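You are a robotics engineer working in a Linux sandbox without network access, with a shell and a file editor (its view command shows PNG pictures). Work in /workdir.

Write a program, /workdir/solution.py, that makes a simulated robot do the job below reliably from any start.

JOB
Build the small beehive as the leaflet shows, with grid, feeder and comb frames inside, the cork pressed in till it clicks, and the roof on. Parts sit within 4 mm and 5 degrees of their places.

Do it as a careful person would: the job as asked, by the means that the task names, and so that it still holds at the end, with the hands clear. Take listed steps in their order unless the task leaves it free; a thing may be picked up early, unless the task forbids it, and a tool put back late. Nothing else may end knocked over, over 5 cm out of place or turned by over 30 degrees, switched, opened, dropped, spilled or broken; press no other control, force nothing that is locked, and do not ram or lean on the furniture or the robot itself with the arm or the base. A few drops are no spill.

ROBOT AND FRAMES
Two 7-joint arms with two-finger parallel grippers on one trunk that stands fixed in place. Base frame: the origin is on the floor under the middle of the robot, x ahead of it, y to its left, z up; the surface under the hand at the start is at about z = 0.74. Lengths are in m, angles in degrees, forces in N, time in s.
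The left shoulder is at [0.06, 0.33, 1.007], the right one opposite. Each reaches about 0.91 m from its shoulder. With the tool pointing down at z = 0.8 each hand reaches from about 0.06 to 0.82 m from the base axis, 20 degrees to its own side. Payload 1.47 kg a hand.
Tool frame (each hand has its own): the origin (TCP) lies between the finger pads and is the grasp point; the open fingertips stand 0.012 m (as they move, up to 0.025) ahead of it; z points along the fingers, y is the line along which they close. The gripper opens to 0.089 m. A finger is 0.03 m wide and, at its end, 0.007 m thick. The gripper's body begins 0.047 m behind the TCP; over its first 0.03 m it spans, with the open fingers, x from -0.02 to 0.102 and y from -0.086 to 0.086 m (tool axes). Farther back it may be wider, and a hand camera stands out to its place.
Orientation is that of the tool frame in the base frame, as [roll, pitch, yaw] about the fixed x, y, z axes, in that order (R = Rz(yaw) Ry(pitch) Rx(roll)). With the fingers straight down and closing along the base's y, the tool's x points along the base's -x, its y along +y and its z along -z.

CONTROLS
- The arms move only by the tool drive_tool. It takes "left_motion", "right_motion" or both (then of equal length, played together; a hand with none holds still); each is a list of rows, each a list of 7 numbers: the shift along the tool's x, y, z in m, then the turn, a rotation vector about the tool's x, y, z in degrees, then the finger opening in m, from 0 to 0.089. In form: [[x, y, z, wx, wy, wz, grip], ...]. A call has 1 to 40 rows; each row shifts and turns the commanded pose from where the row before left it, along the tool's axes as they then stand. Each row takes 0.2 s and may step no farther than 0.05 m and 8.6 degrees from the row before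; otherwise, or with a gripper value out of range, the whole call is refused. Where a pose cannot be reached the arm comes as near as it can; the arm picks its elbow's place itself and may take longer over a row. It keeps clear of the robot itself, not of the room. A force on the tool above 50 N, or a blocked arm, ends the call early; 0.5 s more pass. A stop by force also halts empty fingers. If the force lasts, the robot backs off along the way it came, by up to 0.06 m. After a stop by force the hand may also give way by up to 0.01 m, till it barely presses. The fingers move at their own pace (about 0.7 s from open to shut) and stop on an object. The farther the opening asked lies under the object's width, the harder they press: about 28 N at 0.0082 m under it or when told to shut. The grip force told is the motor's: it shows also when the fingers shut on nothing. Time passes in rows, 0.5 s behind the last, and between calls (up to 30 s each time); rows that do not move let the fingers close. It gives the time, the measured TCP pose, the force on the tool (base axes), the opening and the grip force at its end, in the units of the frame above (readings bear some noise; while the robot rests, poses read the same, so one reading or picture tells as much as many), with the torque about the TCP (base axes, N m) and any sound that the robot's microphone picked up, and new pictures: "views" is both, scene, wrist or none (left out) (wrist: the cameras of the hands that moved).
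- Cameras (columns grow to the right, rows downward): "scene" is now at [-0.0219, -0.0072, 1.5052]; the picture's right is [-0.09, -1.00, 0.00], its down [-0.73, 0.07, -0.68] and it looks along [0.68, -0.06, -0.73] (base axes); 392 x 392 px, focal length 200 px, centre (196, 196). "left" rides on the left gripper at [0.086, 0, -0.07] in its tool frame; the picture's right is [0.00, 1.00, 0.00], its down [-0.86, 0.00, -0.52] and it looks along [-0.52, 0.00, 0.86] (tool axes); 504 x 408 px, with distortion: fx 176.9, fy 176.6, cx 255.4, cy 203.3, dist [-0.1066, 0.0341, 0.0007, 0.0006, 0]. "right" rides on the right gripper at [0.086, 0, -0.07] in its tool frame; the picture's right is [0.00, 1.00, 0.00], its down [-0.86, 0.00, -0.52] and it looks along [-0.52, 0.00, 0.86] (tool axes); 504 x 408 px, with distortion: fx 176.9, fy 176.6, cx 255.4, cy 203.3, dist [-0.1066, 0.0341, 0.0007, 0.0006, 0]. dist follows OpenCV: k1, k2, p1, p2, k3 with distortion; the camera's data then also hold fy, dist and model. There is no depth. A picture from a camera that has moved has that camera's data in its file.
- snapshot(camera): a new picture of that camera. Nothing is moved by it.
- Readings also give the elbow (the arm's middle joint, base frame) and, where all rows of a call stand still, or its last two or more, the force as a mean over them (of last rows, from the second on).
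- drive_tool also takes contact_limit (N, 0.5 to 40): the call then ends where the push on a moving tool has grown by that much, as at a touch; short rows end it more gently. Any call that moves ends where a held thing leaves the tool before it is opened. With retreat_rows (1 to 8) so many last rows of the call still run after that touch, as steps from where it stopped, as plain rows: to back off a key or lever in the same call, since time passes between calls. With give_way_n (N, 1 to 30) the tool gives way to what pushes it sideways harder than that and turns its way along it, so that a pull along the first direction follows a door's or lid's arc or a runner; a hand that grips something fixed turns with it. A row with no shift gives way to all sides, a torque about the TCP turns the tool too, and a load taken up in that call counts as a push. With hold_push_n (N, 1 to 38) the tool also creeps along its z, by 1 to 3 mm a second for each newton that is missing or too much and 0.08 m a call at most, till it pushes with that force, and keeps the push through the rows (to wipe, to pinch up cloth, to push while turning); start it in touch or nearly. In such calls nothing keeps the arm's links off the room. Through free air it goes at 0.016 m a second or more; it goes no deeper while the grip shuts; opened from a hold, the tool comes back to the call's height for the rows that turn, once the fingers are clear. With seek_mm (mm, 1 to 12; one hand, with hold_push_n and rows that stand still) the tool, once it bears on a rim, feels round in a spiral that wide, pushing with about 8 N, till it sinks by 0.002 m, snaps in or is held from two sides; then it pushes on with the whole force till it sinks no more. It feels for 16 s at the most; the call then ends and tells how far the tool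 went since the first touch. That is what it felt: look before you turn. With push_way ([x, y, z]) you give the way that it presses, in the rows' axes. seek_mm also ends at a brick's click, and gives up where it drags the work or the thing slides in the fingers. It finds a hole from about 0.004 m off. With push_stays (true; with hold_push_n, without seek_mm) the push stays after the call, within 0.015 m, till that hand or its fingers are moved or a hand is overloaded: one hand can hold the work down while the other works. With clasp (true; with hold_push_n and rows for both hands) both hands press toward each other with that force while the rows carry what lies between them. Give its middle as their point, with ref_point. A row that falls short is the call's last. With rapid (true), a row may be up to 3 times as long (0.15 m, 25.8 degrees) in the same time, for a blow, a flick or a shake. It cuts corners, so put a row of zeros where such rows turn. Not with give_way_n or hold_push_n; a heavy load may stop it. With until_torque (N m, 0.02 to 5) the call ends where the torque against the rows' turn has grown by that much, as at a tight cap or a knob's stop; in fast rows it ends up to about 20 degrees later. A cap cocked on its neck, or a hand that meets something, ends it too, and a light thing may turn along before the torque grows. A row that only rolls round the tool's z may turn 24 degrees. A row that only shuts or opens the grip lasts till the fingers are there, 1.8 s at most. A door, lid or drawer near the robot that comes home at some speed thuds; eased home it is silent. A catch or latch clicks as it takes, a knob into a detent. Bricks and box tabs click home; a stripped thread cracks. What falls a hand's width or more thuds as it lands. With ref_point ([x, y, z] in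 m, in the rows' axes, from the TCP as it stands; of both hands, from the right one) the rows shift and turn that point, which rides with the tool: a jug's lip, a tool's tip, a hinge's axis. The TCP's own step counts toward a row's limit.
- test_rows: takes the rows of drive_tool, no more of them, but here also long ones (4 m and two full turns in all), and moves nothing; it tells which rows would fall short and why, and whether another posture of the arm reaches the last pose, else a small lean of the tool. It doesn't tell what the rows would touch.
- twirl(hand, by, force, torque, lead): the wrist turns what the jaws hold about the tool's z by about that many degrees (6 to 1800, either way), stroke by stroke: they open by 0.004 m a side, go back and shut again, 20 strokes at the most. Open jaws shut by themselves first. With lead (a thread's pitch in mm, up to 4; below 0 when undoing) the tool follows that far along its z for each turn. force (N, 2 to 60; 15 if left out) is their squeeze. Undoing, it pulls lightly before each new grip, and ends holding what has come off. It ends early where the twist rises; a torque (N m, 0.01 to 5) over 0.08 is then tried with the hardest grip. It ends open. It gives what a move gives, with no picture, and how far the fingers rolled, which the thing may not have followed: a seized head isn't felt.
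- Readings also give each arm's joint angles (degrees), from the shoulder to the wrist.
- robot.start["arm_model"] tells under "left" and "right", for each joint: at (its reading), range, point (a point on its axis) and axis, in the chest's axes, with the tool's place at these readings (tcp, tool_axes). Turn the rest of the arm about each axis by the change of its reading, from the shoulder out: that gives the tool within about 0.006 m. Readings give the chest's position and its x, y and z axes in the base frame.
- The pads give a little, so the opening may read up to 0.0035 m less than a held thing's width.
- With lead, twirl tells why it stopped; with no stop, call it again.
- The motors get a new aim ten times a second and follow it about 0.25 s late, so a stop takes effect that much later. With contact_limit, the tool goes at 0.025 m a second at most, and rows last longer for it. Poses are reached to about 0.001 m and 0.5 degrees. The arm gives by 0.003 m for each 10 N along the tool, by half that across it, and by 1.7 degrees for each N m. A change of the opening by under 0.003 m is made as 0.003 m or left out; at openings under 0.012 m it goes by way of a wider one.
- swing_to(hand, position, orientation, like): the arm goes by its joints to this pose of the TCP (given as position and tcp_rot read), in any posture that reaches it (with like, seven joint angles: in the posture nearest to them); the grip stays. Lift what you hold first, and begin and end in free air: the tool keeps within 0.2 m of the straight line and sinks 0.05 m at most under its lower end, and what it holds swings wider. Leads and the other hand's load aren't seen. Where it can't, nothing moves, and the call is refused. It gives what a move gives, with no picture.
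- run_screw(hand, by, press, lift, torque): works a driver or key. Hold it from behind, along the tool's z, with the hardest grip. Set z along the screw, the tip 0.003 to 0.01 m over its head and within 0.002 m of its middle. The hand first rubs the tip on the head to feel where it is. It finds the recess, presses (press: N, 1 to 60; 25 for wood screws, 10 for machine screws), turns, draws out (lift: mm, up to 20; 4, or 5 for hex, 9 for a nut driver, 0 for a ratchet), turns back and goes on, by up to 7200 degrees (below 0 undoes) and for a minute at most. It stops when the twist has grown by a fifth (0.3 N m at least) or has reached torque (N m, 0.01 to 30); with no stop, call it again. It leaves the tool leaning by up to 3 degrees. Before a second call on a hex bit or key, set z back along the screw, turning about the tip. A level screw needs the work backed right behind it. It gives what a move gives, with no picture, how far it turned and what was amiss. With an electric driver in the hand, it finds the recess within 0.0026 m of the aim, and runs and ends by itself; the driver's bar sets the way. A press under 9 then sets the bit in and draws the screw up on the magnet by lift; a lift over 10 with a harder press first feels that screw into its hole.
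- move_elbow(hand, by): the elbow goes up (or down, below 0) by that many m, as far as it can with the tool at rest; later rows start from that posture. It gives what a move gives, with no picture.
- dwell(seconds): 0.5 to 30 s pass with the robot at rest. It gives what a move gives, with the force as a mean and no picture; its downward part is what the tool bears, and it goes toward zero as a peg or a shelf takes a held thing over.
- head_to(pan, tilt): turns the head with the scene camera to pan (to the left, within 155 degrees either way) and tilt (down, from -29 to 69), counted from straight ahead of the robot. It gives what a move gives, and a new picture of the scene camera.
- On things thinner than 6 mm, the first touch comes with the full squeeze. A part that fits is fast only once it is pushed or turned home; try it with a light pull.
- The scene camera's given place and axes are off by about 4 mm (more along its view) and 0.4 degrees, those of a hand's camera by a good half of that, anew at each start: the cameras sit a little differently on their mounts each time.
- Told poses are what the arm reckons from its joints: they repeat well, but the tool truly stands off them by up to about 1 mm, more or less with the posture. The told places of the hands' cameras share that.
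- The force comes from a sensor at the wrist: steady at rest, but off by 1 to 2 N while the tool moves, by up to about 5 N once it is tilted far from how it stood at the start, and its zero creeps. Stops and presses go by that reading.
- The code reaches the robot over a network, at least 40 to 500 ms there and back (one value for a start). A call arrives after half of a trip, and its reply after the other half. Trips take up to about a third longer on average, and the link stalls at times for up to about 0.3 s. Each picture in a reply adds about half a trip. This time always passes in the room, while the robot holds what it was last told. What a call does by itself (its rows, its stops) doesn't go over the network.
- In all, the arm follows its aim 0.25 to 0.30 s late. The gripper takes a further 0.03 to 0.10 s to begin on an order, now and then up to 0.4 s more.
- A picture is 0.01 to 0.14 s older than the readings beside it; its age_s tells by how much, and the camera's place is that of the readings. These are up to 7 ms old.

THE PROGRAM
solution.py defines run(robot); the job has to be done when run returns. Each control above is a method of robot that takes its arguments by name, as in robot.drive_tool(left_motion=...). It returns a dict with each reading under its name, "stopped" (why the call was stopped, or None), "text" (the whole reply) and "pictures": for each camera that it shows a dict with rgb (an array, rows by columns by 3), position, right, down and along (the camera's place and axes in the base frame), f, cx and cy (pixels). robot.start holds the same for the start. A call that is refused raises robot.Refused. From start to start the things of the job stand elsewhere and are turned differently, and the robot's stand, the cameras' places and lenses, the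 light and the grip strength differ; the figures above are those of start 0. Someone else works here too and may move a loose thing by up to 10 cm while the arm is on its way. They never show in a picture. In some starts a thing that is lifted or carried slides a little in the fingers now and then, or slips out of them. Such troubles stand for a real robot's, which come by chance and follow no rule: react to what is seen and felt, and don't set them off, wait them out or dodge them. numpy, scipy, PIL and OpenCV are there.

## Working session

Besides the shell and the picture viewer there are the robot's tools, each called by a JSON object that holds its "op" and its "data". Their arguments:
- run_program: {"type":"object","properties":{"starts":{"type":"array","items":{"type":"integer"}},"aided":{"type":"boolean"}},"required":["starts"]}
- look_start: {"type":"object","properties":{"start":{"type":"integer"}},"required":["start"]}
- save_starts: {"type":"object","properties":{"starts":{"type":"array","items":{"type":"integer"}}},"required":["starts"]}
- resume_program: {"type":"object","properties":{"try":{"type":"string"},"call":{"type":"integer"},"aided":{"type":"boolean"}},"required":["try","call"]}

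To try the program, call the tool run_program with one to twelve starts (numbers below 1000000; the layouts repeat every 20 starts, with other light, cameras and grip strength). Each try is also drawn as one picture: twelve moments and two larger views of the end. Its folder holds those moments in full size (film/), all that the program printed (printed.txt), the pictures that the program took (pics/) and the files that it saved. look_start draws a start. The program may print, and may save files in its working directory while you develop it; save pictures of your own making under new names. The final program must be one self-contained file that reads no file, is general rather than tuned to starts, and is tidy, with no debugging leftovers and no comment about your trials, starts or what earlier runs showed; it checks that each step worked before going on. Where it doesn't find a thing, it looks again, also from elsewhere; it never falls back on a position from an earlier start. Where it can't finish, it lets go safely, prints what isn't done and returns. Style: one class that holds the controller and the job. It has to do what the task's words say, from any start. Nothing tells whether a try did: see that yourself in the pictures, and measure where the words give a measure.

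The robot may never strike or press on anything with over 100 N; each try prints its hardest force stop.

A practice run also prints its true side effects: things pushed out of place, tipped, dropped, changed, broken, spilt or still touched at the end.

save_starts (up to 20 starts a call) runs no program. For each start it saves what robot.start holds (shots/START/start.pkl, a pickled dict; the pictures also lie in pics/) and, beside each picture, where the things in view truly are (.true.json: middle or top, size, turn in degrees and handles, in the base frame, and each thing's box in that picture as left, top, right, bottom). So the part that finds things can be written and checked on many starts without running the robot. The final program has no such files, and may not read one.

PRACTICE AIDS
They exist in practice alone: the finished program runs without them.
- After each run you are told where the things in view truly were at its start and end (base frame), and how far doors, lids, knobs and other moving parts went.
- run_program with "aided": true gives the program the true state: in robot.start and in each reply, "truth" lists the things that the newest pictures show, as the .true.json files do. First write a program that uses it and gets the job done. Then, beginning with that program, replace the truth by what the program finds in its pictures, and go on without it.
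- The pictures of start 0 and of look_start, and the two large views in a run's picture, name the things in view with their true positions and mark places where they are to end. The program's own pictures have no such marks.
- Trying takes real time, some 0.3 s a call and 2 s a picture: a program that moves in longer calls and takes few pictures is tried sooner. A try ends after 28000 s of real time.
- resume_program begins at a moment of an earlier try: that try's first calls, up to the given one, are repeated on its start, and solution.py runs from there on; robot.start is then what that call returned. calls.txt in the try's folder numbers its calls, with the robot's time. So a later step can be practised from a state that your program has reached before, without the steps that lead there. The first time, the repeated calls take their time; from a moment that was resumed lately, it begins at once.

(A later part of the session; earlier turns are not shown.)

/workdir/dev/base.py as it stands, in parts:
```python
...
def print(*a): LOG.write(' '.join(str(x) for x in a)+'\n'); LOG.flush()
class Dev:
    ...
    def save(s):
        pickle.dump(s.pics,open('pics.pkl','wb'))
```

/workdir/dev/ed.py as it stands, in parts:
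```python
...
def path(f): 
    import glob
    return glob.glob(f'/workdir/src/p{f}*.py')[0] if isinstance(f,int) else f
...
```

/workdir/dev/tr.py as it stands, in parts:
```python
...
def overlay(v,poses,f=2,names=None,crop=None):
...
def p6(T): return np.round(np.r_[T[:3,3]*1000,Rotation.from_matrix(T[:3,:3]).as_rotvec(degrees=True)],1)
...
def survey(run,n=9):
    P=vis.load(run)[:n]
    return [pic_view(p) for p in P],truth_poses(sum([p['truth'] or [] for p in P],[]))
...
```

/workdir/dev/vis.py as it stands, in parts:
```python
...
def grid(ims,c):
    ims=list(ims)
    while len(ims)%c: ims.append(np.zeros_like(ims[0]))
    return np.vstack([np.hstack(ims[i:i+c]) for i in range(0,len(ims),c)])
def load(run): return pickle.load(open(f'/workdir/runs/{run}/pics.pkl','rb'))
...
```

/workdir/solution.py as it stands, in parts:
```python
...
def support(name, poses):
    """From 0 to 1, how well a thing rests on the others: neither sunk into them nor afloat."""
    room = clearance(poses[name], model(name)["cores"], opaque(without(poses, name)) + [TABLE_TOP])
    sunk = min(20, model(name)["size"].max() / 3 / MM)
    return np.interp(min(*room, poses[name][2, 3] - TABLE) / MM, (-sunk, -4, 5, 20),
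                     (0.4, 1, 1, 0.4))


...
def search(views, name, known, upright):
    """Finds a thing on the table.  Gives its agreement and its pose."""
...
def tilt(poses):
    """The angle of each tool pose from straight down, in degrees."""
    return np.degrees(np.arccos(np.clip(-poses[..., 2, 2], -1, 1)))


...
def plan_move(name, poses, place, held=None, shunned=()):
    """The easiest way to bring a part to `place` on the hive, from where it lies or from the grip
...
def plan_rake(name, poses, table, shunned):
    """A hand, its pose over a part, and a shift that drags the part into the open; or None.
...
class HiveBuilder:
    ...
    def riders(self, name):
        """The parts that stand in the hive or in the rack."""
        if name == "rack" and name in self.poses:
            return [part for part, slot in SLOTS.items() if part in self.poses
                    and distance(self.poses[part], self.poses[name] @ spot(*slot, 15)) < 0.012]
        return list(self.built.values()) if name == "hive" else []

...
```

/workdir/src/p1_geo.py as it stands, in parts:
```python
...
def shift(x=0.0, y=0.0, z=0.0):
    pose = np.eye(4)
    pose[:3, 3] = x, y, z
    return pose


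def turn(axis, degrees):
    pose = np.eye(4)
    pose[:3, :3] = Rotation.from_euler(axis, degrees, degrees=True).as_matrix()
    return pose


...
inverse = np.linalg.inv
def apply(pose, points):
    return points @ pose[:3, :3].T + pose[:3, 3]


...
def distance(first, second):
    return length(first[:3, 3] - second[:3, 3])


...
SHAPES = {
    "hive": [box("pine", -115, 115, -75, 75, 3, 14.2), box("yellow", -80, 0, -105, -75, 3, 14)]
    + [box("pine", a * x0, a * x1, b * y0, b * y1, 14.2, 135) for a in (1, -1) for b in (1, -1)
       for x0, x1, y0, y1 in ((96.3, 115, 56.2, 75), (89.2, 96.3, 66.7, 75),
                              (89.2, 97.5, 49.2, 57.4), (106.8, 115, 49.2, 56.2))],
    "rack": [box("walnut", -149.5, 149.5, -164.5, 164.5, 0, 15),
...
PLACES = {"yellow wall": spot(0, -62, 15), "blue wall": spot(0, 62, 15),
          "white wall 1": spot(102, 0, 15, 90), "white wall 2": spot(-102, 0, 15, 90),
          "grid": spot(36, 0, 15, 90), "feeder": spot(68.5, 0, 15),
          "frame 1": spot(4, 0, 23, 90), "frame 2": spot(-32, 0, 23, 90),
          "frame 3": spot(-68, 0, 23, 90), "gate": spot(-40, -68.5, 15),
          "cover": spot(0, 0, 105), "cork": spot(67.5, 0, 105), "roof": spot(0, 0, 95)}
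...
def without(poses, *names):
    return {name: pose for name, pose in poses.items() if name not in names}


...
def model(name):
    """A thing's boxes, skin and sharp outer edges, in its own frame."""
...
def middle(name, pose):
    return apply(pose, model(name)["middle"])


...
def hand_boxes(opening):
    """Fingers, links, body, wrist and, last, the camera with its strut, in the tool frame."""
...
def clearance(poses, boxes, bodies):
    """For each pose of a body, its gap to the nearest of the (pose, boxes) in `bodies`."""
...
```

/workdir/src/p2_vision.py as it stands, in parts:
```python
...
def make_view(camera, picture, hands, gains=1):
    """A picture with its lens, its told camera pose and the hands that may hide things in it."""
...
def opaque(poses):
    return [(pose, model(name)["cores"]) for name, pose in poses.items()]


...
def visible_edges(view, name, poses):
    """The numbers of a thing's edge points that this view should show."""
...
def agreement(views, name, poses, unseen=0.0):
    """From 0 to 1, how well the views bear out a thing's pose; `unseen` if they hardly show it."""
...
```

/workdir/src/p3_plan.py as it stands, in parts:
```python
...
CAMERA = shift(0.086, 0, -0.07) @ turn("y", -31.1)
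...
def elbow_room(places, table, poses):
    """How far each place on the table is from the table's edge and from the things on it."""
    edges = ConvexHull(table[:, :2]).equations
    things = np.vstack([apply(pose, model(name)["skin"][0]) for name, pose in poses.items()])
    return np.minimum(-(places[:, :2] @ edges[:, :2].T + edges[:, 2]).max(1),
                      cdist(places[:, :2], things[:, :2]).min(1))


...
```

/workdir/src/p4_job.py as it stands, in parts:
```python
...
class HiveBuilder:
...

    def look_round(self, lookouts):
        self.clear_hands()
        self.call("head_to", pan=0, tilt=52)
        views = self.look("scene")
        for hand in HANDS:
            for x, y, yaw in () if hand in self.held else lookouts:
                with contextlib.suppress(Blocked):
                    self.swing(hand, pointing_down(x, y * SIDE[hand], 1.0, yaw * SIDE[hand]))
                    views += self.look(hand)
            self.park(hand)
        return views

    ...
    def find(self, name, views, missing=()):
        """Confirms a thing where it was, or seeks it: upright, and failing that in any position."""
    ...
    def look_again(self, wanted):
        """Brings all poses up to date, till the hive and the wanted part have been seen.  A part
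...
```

```bash
cd /workdir/dev; export OMP_NUM_THREADS=1 OPENBLAS_NUM_THREADS=1 PYTHONPATH=.:$PYTHONPATH; sed -n 22,88p ../src/p3_plan.py; cat > u1.py <<'E'
"""rebuilds the builder's state of an unlogged run from its pictures: u1.py RUN built-count pic.. -> /workdir/dev/st_RUN_pic.pkl"""
from tr import *
import os,copy
from PIL import Image
run=sys.argv[1]
F={int(os.path.basename(f).split('_')[0])+.1*('left' in f)+.2*('right' in f):f for f in glob.glob(f'/workdir/runs/{run}/pics/*.png')}
b=HiveBuilder(type('R',(),dict(start={},Refused=Exception)))
def view(f):
    cam=f.split('_')[-1][:-4]; j=json.load(open(f[:-4]+'.json')); j['rgb']=np.array(Image.open(f).convert('RGB'))
    v=make_view(cam,j,[],b.gains.get(cam,1))
    if cam!='scene': v['hands']=[(v['pose']@inverse(CAMERA)@turn('z',0),hand_boxes(.089)[:-2])]
    if cam!='scene':
        T=np.eye(4); T[:3,:3]=np.array([[0,1,0],[-0.8563,0,-0.5165],[-0.5165,0,0.8563]]).T; T[:3,3]=[.086,0,-.07]
        v['hands']=[(v['pose']@inverse(T),hand_boxes(.089)[:-2])]
    return {**v,'pose':v['pose']@b.mounts[cam]}
def batch(n): return [view(F[k]) for k in sorted(F) if k>=n][:0] or [view(F[k]) for k in [k for k in sorted(F) if k>=n][:11]]
def batch(n): return [view(F[k]) for k in [k for k in sorted(F) if k>=n][:11]]
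b.view=lambda cam:view([f for k,f in F.items() if k<1 and cam in f][0])
cur=[5]; b.look_round=lambda l:batch(cur[0])
b.survey(); print({k:p6(v)[:3] for k,v in b.poses.items()})
b.built={s:s for s in list(PLACES)[:int(sys.argv[2])]}
b.find('hive',batch(int(sys.argv[3])))
for s in b.built: b.poses[s]=b.poses['hive']@PLACES[s]
for n in sys.argv[3:]:
    cur[0]=int(n); b.look_again(list(PLACES)[len(b.built)]); V=batch(cur[0])
    print(n,*[f"\n  {k} {p6(v@shift(*model(k)['middle']))} {agreement(V,k,b.poses):.2f}" for k,v in b.poses.items() if k in('rack','grid') or 'frame' in k])
    pickle.dump({k:copy.deepcopy(v) for k,v in vars(b).items() if k not in('robot','reading','view','look_round')},open(f'st_{run}_{n}.pkl','wb'))
    n0=list(PLACES)[len(b.built)]
    S=sorted(V,key=lambda v:-len(visible_edges(v,n0,b.poses))/distance(v['pose'],b.poses[n0]))[:3]
    cur.append([overlay(v,b.poses,3,[n0],(520,420)) for v in S])
vis.save('a',vis.grid(sum(cur[1:],[]),3))
E
time timeout 560 python3 u1.py 059_start420 4 402 444
```

```text
# The ways the fingers close on a part, as turns of its y axis about its z and x axes.
FACES, ENDS, EDGES = (0, 0), (90, 0), (0, 90)


def holds(xs, ys, zs, way, width, depths):
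    """The middle of each grip, its way and width, and how far the fingertips go past the middle."""
    return [(point, way, width, depth) for *point, depth in itertools.product(xs, ys, zs, depths)]


def plate_holds(xs, height, thickness):
    return (holds(xs, [0], (12, 45, 78), FACES, thickness, (12, 0))
            + holds(xs[1:-1], [0], [height / 2], EDGES, height,
                    thickness / 2 - np.array([1.5, 3, 6])))


# Where each part is held to build it in, and where else it may be picked up when it has fallen.
HOLDS = {
    "yellow wall": holds((-70, -45, -20, 0, 65), [0], [72], FACES, 8, [18]),
    "blue wall": holds((-70, -45, -20, 0, 65), [0], [72], FACES, 8, [18]),
    "white wall": holds((-36, -18, 0, 18, 36), [0], [72], FACES, 8, [18]),
    "grid": holds((-36, -18, 0, 18, 36), [0], [72], FACES, 6, [18]),
    "frame": holds((-44, -22, 0, 22, 44), [0], [78], FACES, 16, [24]),
    "feeder": holds([0], [0], [70], FACES, 8, (18, 6)),
    "gate": [((0, y, 57), ENDS, 18, depth) for y, depth in ((-15, 8), (-19, 7), (-22, 5))]
    + holds([0], [0], (24, 33, 42, 49, 55), ENDS, 44, (3, 5, 8))
    + holds((-12, 12), [0], (14, 28), FACES, 3, [9]),
    "cover": [((0, 0, 16), way, 22, depth) for way in (FACES, ENDS) for depth in (7.5, 4)],
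    "cork": [((0, 0, z), (way, 0), 28, depth) for way in range(0, 180, 15)
             for z, depth in ((17, 6.5), (17, 2), (19, 1))],
    "roof": holds([0], [0], [60], FACES, 20, (9.5, 5)),
    "hive": holds((-102, 102), (-62, 62), [124], FACES, 26, [10]),
    "rack": holds([-110], [90], [52], FACES, 8, [12]),
}
RESCUE_HOLDS = {
    "yellow wall": plate_holds((-83, -45, -10, 10, 65, 83), 90, 8)
    + holds([36], [7], (30, 45), ENDS, 15, (1.8, 0))
    + holds([-40], [-8], [27], ENDS, 55.4, (2.8, 0)),
    "blue wall": plate_holds((-83, -45, -10, 10, 65, 83), 90, 8)
    + holds([36], [-7], (30, 45), ENDS, 15, (1.8, 0)),
    "white wall": plate_holds((-43, -20, 0, 20, 43), 90, 8),
    "grid": plate_holds((-45, -20, 0, 20, 45), 89, 6),
    "frame": holds((-50, 0, 50), [0], (8, 40), FACES, 9, (12, 2))
    + holds((-58, -30, 0, 30, 58), [0], [78], FACES, 16, [6])
    + holds((-40, -20, 0, 20, 40), [0], [41], EDGES, 82, (3, 1.5, -1.5, -6))
    + holds((-73, -30, 0, 30, 73), [0], [77.5], EDGES, 9, (6, 3, -4.2)),
    "feeder": holds([0], (-28, 0, 28), (15, 40), ENDS, 51.5, (12, 0))
    + holds([0], (-24, 24), [30], EDGES, 60, (10, -8)),
    "gate": holds((-6, 6), [0], [33], EDGES, 66, (3, 5)),
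    "cover": holds((-94, -45, 0, 45, 94), (-54, 0, 54), [3], EDGES, 6, (12, 0)),
    "cork": holds([0], [0], [-1.5], ENDS, 28, (12, 9, 6, 3))
    + holds([0], [0], [8], ENDS, 28, (6, 4)),
    "roof": holds((-35, 35), [0], [60], FACES, 20, (9.5, 5, 0))
    + holds((-60, 0, 60), (-82, 82), [14], FACES, 6, (16, 6))
    + holds((-122, 122), [0], [14], ENDS, 6, (16, 6)),
}
# The pads meet the round cork only where they are level with this stretch of its axis.
CORK_AXIS = np.array([[[0, 0], [0, 0], [8, 24]]]) * MM
# The turns about its upright axis that leave a part as it is.
TWINS = {"white wall": (0, 180), "grid": (0, 180), "frame": (0, 180), "feeder": (0, 180),
         "roof": (0, 180), "cork": range(0, 360, 60)}
# How high over its place a part meets each narrow opening on its way down.
ENTRIES = {"yellow wall": [120], "blue wall": [120], "white wall": [120], "grid": [90],
           "feeder": [90], "frame": [82, 8], "gate": [40], "cover": [30], "cork": [8],
           "roof": [40]}

Grip = collections.namedtuple("Grip", "hand pose width lean")
Plan = collections.namedtuple("Plan", "cost grips place")
{'hive': array([ 575.7, -108.4,  740. ]), 'rack': array([541.2, 235.5, 740. ]), 'yellow wall': array([603.2, 183.9, 755. ]), 'blue wall': array([667.3, 173.1, 755. ]), 'white wall 1': array([528.3, 162.4, 755. ]), 'white wall 2': array([553.9, 308.4, 755. ]), 'grid': array([489., 320., 755.]), 'frame 1': array([463.4, 174. , 755. ]), 'frame 2': array([398.3, 185.6, 755. ]), 'frame 3': array([423.9, 331.5, 755. ]), 'leaflet': array([ 753.9, -145.2,  740. ]), 'roof': array([ 612.3, -435.5,  740. ]), 'cover': array([ 399.5, -441.1,  740. ]), 'feeder': array([ 392.1, -116. ,  740. ]), 'cork': array([ 409.8, -237.7,  740. ]), 'gate': array([765.7, 339.4, 739.7])}
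402 
  rack [ 541.2  235.4  771.5   -0.    -0.  -100. ] 0.82 
  grid [452.  328.1 791.9  24.1 -29.7 -97.5] 0.77 
  frame 1 [ 463.7  173.8  796.    -0.    -0.  -100. ] 0.74 
  frame 2 [ 398.4  185.4  796.    -0.    -0.  -100. ] 0.77 
  frame 3 [ 424.1  331.5  796.    -0.    -0.  -100. ] 0.39
444 
  rack [ 541.2  235.4  771.5   -0.    -0.  -100. ] 0.37 
  grid [ 501.2  321.1  788.4  -46.6  -85.1 -119.6] 0.68 
  frame 1 [510.6 171.8 800.2   0.4  18.   70.9] 0.54 
  frame 2 [ 398.4  185.4  796.    -0.    -0.  -100. ] 0.07 
  frame 3 [ 424.1  331.5  796.    -0.    -0.  -100. ] 0.09
real	4m41.036s
user	4m37.514s
sys	0m3.174s
```

View /workdir/view/a.png

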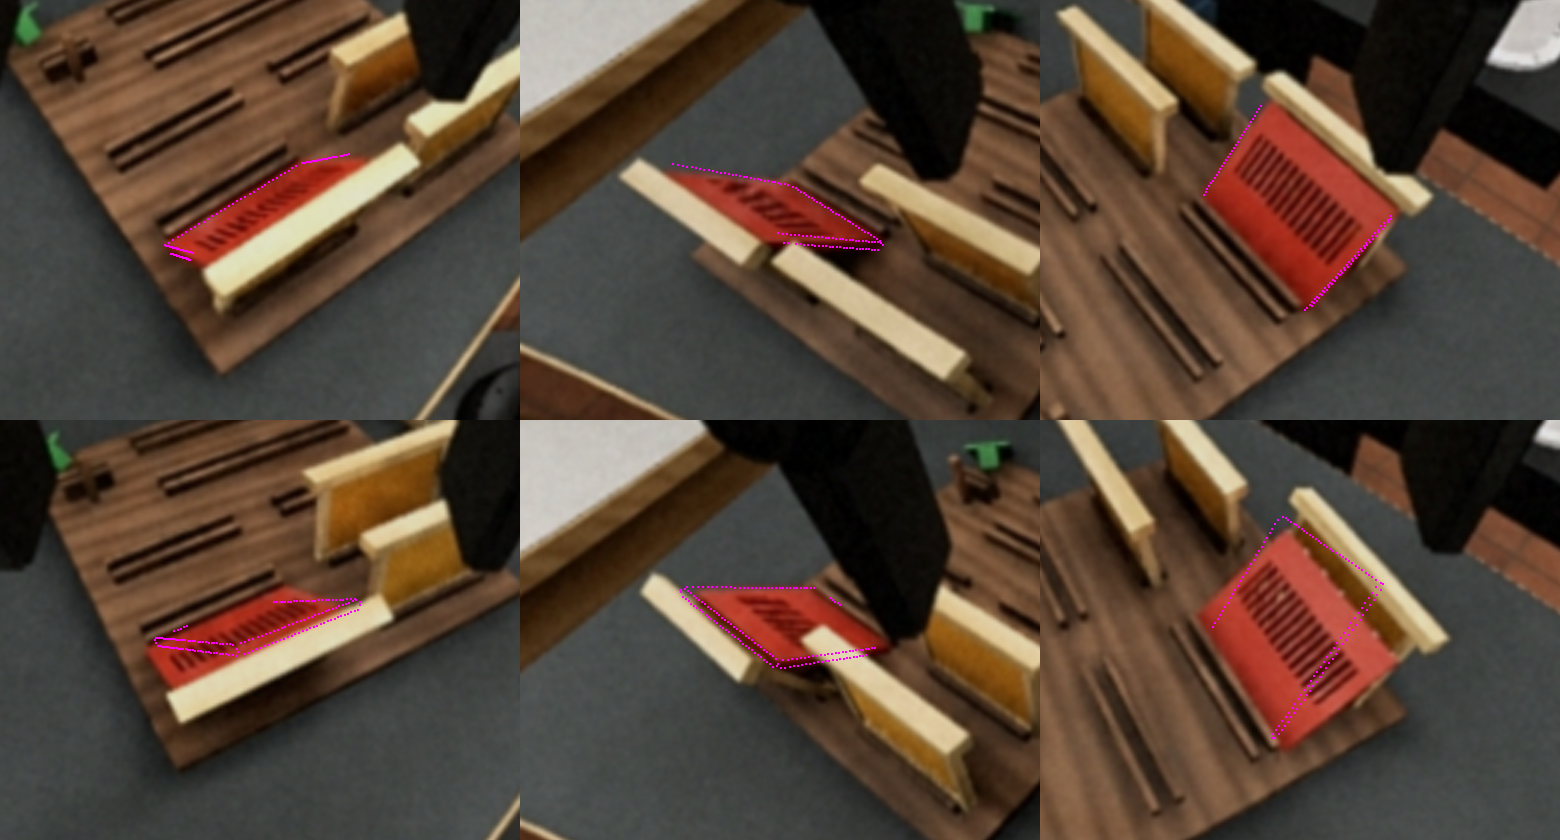

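```bash
cd /workdir/dev; export OMP_NUM_THREADS=1 OPENBLAS_NUM_THREADS=1 PYTHONPATH=.:$PYTHONPATH; cat > ul.py <<'E'
"""views and states of unlogged runs"""
from tr import *
import os,copy
from PIL import Image
def state(run,n):
    b=HiveBuilder(type('R',(),dict(start={},Refused=Exception))); vars(b).update(pickle.load(open(f'/workdir/dev/st_{run}_{n}.pkl','rb'))); return b
def batch(b,run,n):
    F={int(os.path.basename(f).split('_')[0])+.1*('left' in f)+.2*('right' in f):f for f in glob.glob(f'/workdir/runs/{run}/pics/*.png')}; V=[]
    for k in [k for k in sorted(F) if k>=n][1:12]:
        f=F[k]; cam=f.split('_')[-1][:-4]; j=json.load(open(f[:-4]+'.json')); j['rgb']=np.array(Image.open(f).convert('RGB'))
        v=make_view(cam,j,[],b.gains.get(cam,1))
        if cam!='scene':
            T=np.eye(4); T[:3,:3]=np.array([[0,1,0],[-0.8563,0,-0.5165],[-0.5165,0,0.8563]]).T; T[:3,3]=[.086,0,-.07]
            v['hands']=[(v['pose']@inverse(T),hand_boxes(.089)[:-2])]
        V.append({**v,'pose':v['pose']@b.mounts[cam]})
    return V
E
cat > u2.py <<'E'
from ul import *
from multiprocessing import Pool
R='059_start420'
def one(k):
    b=state(R,402); P=b.poses; out=''
    if k==0:
        for drop in ([],['frame 3'],['frame 1'],['frame 2']):
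            t=time.time(); p=plan_move('grid',without(P,*drop),PLACES['grid']); out+=f"{drop} {p.cost:.1f} {[(g.hand,g.width,round(float(tilt(P['grid']@g.pose)))) for g in p.grips]} {time.time()-t:.0f}s\n"
        h,tool,drag=plan_rake('grid',P,b.table,[]); out+=f"rake {h} tilt {tilt(tool):.0f} drag {drag[:3,3].round(3)} in rack axes {(drag[:3,3]@P['rack'][:3,:3]).round(3)}\n"
        out+=str(SHAPES['rack'][:4])+str(model('rack')['cores'].shape)+str(model('rack')['boxes'].shape)
    else:
        V=batch(b,R,444); known=without(P,*b.riders('rack'))
        t=time.time(); s,p=search(V,'rack',known,True); out+=f"search {s:.2f} {p6(p)} ag {agreement(V,'rack',{**known,'rack':p}):.2f} sup {support('rack',{**known,'rack':p}):.2f} {time.time()-t:.0f}s\n"
        known=without(known,'grid','gate'); s,p=search(V,'rack',known,True); out+=f"w/o grid {s:.2f} {p6(p)}\n"
    return out
with Pool(2) as P:
    for o in P.imap(one,(0,1)): print(o)
E
timeout 560 python3 u2.py; grep -n '"rack"' -A8 ../src/p1_geo.py | head -30
```

```text
[] inf [] 3s
['frame 3'] 1.7 [('right', np.float64(0.006), 36)] 2s
['frame 1'] inf [] 2s
['frame 2'] inf [] 2s
rake left tilt 0 drag [0.096 0.102 0.   ] in rack axes [-0.117  0.077  0.   ]
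[('walnut', array([[-0.1495,  0.1495],
       [-0.1645,  0.1645],
       [ 0.    ,  0.015 ]]), False), ('walnut', array([[-0.114, -0.106],
       [ 0.086,  0.094],
       [ 0.015,  0.063]]), False), ('walnut', array([[-0.043 ,  0.123 ],
       [ 0.0749,  0.0802],
       [ 0.015 ,  0.026 ]]), False), ('walnut', array([[-0.043 ,  0.123 ],
       [ 0.1399,  0.1452],
       [ 0.015 ,  0.026 ]]), False)](20, 3, 2)(20, 3, 2)
search 0.39 [ 590.6  225.3  740.    -0.    -0.  -106.2] ag 0.72 sup 0.54 57s
w/o grid 0.59 [591.4 225.1 740.    0.    0.   74.1]

117:    "rack": [box("walnut", -149.5, 149.5, -164.5, 164.5, 0, 15),
118-             box("walnut", -114, -106, 86, 94, 15, 63)]
119-    + [box("walnut", x - half, x + half, y + s * slot, y + s * (slot + 5.3), 15, 26)
120-       for s in (1, -1)
121-       for x, y, half, slot in ((40, 70, 83, 4.9), (40, 135, 83, 4.9), (74, 0, 55, 4.9),
122-                                (-74, 0, 55, 4.9), (-74, -66, 55, 3.9), (74, -66, 50, 5.4),
123-                                (74, -132, 50, 5.4), (-74, -132, 50, 5.4), (-110, 110, 23, 2.7))],
124-    "leaflet": [box("white", -210, 210, -3, 0, 3, 304)],
125-    "yellow wall": long_wall("yellow", 1, [(-94.8, -55), (-25, 94.8)])
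```

```bash
cd /workdir/dev; export OMP_NUM_THREADS=1 OPENBLAS_NUM_THREADS=1 PYTHONPATH=.:$PYTHONPATH; sed -n '/^def grip_choices/,/^def resemblance/p;/^def has_fallen/,/^def within/p' ../src/p3_plan.py; cat > u3.py <<'E'
from ul import *
import tr
R='059_start420'
b=state(R,402); P=b.poses
def show(n,P):
    p=plan_move(n,P,PLACES[n]); print(n,f"{p.cost:.1f} {[(g.hand,float(g.width),p6(g.pose).tolist()) for g in p.grips]}")
show('frame 3',P)
hf=tr.has_fallen; tr.has_fallen=lambda p:True; show('frame 3',P); tr.has_fallen=hf
print('grid in rack axes',p6(inverse(P['rack'])@P['grid']),(apply(inverse(P['rack'])@P['grid'],model('grid')['corners'])*1000).round()[:8])
for bearing in range(0,360,30):
    d=(P['rack']@turn('z',bearing))[:3,0]*.14
    print(bearing,(clearance(np.array([shift(*s*d) for s in np.linspace(0,1,21)])@P['grid'],model('grid')['cores'],opaque(without(P,'grid')))*1000).round().astype(int), (elbow_room((middle('grid',P['grid'])+d)[None],b.table,without(P,'grid','rack'))*1000).round())
E
timeout 560 python3 u3.py; grep -n "snapshot\|head_to" ../runs/059_start420/calls.txt | awk '$1+0>360 && $1+0<440' | tr '\n' ';' | cut -c1-900; sed -n 375,395p ../runs/059_start420/calls.txt | tr '\n' ';'
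```

```text
def has_fallen(pose):
    """Whether a part does not stand upright on the table or in the rack."""
    return bool(pose[2, 2] < 0.99 or pose[2, 3] > TABLE + 0.02)


def stands_on(name, base, poses):
    """Whether a part's middle is over the hive floor or the rack."""
    point = middle(name, inverse(poses[base]) @ poses[name])
    return contains(model(base)["boxes"][:1, :2], point[None, :2]).item()


def within_reach(hand, tools):
def grip_choices(name, fallen=False):
    """Tool poses in a part's frame at which both pads and nothing else meet it, with their widths
    and costs."""
    poses, widths, costs = [], [], []
    inset, part = (17.5, CORK_AXIS) if name == "cork" else (7, model(name)["cores"])
    for point, way, width, depth in HOLDS[name] + RESCUE_HOLDS.get(name, []) * fallen:
        tools = np.array([spot(*point) @ turn("zx", way) @ turn("z", flip) @ turn("y", angle)
                          for flip in (0, 180) for angle in np.arange(0, 360, 7.5)]
                         ) @ shift(z=depth * MM - fingertip(width * MM))
        tools = tools[gap(tools, hand_boxes((width + 3) * MM), np.eye(4),
                          model(name)["cores"]) > 1 * MM]
        for side in (0, 1):
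            tools = tools[gap(tools @ shift(y=(2 * side - 1) * inset * MM),
                              hand_boxes(width * MM)[side:4:2], np.eye(4), part) < -2.5 * MM]
        poses.extend(tools)
        widths.extend([width * MM] * len(tools))
        costs.extend([(point[0] / 60) ** 2 - depth / 20 + 5 * (width * MM > STRADDLE)] * len(tools))
    return np.array(poses), np.array(widths), np.array(costs) - min(costs)


def resemblance(tools, tool):
frame 3 inf []
frame 3 inf []
grid in rack axes [-75.2 -79.2  14.8  33.6  -0.6  -0.7] [[-132.  -81.   13.]
 [-133. -130.   87.]
 [-132.  -76.   16.]
 [-133. -125.   90.]
 [ -18.  -83.   14.]
 [ -19. -132.   88.]
 [ -18.  -78.   17.]
 [ -19. -127.   91.]]
0 [-4 -4 -4 -4 -4 -4 -4 -4 -4 -4 -4 -4 -4 -4 -4 -4 -4 -4 -4 -4 -4] [20.]
30 [ -4  -3  -6  -9  -6  -4  -7  -8 -12 -18 -24 -26 -23 -20 -17 -14 -11  -8  -5  -4  -4] [24.]
60 [-4 -5 -7 -4 -8 -3 -2 -2 -2 -3 -4 -4 -6 -6 -4 -8 -3 -2 -2 -2 -2] [77.]
90 [-4 -6 -6 -7 -5 -2 -2 -2 -2 -2 -4 -7 -3 -8 -3 -2 -2 -2 -2 -2 -3] [116.]
120 [-4 -5 -7 -4 -8 -3 -2 -2 -2 -2 -2 -2 -6 -6 -3 -8 -3 -2 -2 -2 -2] [126.]
150 [-4 -3 -6 -9 -6 -3 -6 -8 -5 -2 -2 -2 -2 -2 -2 -2 -2 -2 -2 -2 -2] [107.]
180 [-4 -4 -4 -4 -4 -4 -4 -4 -4 -4 -4 -4 -4 -4 -4 -4 -4 -2 -2  2  9] [79.]
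210 [ -4  -5  -8 -11 -14 -17 -20 -23 -26 -24 -21 -18 -15 -12  -9  -6  -8  -3  -2  -2  -2] [74.]
240 [ -4  -7 -12 -17 -22 -25 -20 -15 -10  -7  -5  -2  -2  -2  -1   3   9  15  21  27  33] [25.]
270 [ -4  -8 -14 -19 -22 -16 -10  -8  -8  -4  -2  -2  -2   2   9  16  23  30  37  44  51] [-6.]
300 [ -4  -8 -12 -17 -22 -23 -20 -15 -10  -6  -6  -2  -2  -2  -1   2   8  15  21  27  33] [0.]
330 [ -4  -6  -9 -12 -14 -17 -20 -23 -26 -24 -21 -18 -16 -13 -10  -7  -8  -6  -3  -2  -2] [34.]
361:361 769.0 s snapshot;363:363 771.5 s snapshot;365:365 774.0 s snapshot;367:367 776.2 s snapshot;369:369 779.1 s snapshot;372:372 786.1 s snapshot;376:376 794.6 s snapshot;378:378 797.1 s snapshot;380:380 800.0 s snapshot;382:382 802.8 s snapshot;385:385 809.9 s snapshot;400:400 881.1 s head_to;401:401 881.1 s snapshot;404:404 887.9 s snapshot;406:406 890.4 s snapshot;408:408 893.2 s snapshot;410:410 896.9 s snapshot;413:413 903.8 s snapshot;417:417 910.1 s snapshot;419:419 912.6 s snapshot;421:421 914.6 s snapshot;423:423 918.3 s snapshot;426:426 925.2 s snapshot;432:432 967.7 s snapshot;435:435 971.3 s snapshot;
375 794.6 s swing_to;376 794.6 s snapshot;377 797.1 s swing_to;378 797.1 s snapshot;379 799.9 s swing_to;380 800.0 s snapshot;381 802.8 s swing_to;382 802.8 s snapshot;383 806.3 s swing_to;384 809.9 s swing_to;385 809.9 s snapshot;386 812.7 s drive_tool;387 814.9 s swing_to;388 847.5 s swing_to;389 850.2 s swing_to;390 852.8 s swing_to;391 855.4 s drive_tool;392 856.8 s drive_tool;393 861.8 s drive_tool;394 864.5 s drive_tool;395 872.5 s drive_tool;
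```

```bash
cd /workdir && cmp solution.py dev/final_v6.py && echo same && wc -l solution.py
```

```text
same
2067 solution.py
```

```bash
cd /workdir && grep -nE "open\(|pickle|imread|imwrite|np\.load|np\.save|truth|os\.|sys\.|TODO|DEBUG|debug|trial|start [0-9]|run [0-9]" solution.py; echo ---; grep -nE "^(import|from|class|def) " solution.py; echo ---; python -m pyflakes solution.py 2>&1 | head; awk '{ if (length>m) m=length } END {print "max line", m}' solution.py; grep -n "print(" solution.py
```

```text
---
8:import collections
9:import contextlib
10:import functools
11:import itertools
13:import cv2
14:import numpy as np
15:from scipy.spatial import ConvexHull
16:from scipy.spatial.distance import cdist
17:from scipy.spatial.transform import Rotation
29:def shift(x=0.0, y=0.0, z=0.0):
35:def turn(axis, degrees):
41:def spot(x, y, z, yaw=0):
46:def nudge(step):
56:def apply(pose, points):
60:def length(vectors):
64:def unit(vectors):
68:def dot(first, second):
72:def distance(first, second):
76:def angle_between(first, second):
80:def pointing_down(x, y, z, yaw=0):
85:def between(start, end, step):
96:def box(material, *limits):
100:def cylinder(material, x, radius, low, high):
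104:def long_wall(material, inward, feet):
163:def kind(name):
175:def without(poses, *names):
179:def contains(boxes, points):
184:def corners(boxes):
188:def solid_edges(limits, is_round):
211:def skin(boxes, count=256):
226:def model(name):
246:def middle(name, pose):
250:def fingertip(opening):
255:def pads(tool, opening):
261:def hand_boxes(opening):
275:def gap(poses, boxes, other_pose, other_boxes):
295:def bounds(boxes):
299:def clearance(poses, boxes, bodies):
311:def hidden(eye, points, bodies):
371:def make_view(camera, picture, hands, gains=1):
385:def project(view, points):
398:def in_picture(view, pixels, border=5):
402:def sample(image, pixels):
408:def opaque(poses):
412:def visible(view, points, poses):
418:def white_balance(view):
431:def visible_edges(view, name, poses):
441:def colour_steps(view, name, pose, shown, span):
475:def levers(frame, points, slopes):
481:def best_leap(rows, weights, state, group):
503:def fit_edges(views, poses, loose, spans):
553:def spread(shifts, turns):
558:def likeness(image):
569:def layers(materials):
573:def lookup(table, layer, pixels):
579:def outline(view, pose, boxes):
590:def evidence(view, known):
607:def colour_scores(views, gains, name, poses, count=None, least=-1):
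620:def agreement(views, name, poses, unseen=0.0):
642:def support(name, poses):
650:def overlap(name, other, poses):
654:def refit(views, poses, name, loose):
669:def scatter(name, poses, count, shifts, degrees, upright, random):
684:def table_places(views, gains, step, least=-1):
697:def likely_spots(views, gains, name, upright, near, random):
718:def landing(name, pose, known):
725:def resting(name, pose):
734:def first_guesses(name, start, upright, random):
746:def search(views, name, known, upright):
801:def cork_pose(views, poses):
816:def lookalikes(name):
824:def flipped(name, pose, axis):
830:def right_way_up(name, pose, former):
864:def holds(xs, ys, zs, way, width, depths):
869:def plate_holds(xs, height, thickness):
929:def shoulder(hand):
933:def angle_about(axis, first, second):
937:def posture(hand, tools):
960:def strain(hand, tools, margin=REACH_MARGIN):
971:def wrist_room(hand, tools, bodies):
980:def tilt(poses):
985:def has_fallen(pose):
990:def stands_on(name, base, poses):
996:def within_reach(hand, tools):
1007:def climb(hand, tools, count=10, height=CRUISE):
1016:def stages(hand, start, joints, goal, stride):
1030:def carrying_height(name, tools, in_hand):
1036:def low_route(hand, name, in_hand, stops, poses):
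1054:def round_the_corner(poses, tool, target):
1061:def leaned(lean):
1066:def allowance(lean):
1071:def opening_for(name, grip, poses):
1079:def perch(hand, tool, poses):
1085:def close_ups(name, poses):
1098:def rolled(tool, side, angle, push):
1104:def above(name, place, height):
1110:def hover(name, place):
1117:def grip_choices(name, fallen=False):
1137:def resemblance(tools, tool):
1143:def is_firm(name, grip):
1147:def hand_sweep(grip):
1153:def hand_over_cost(giver, taker, room):
1161:def relay(hand, choices, onward):
1177:def access(hand, name, choices, bodies, pose, start, lean=0):
1212:def plan_move(name, poses, place, held=None, shunned=()):
1273:def post_grip(name, poses):
1284:def elbow_room(places, table, poses):
1292:def raking_poses(points):
1300:def plan_rake(name, poses, table, shunned):
1342:def meetings(giver, taker, places):
1358:def arm_gap(hand, tools, other_tool):
1368:def viewpoints(hand, name, poses, seat, other_tool, other_opening):
1420:class Setback(Exception):
1424:class Blocked(Setback):
1428:class HiveBuilder:
2066:def run(robot):
---
python3.13: No module named pyflakes
max line 100
2027:                print(f"Setback: {trouble}.")
2056:            print(f"Stopped: {trouble}.")
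2057:        print(f"Not done: {', '.join(self.steps_left())}." if self.steps_left()
```

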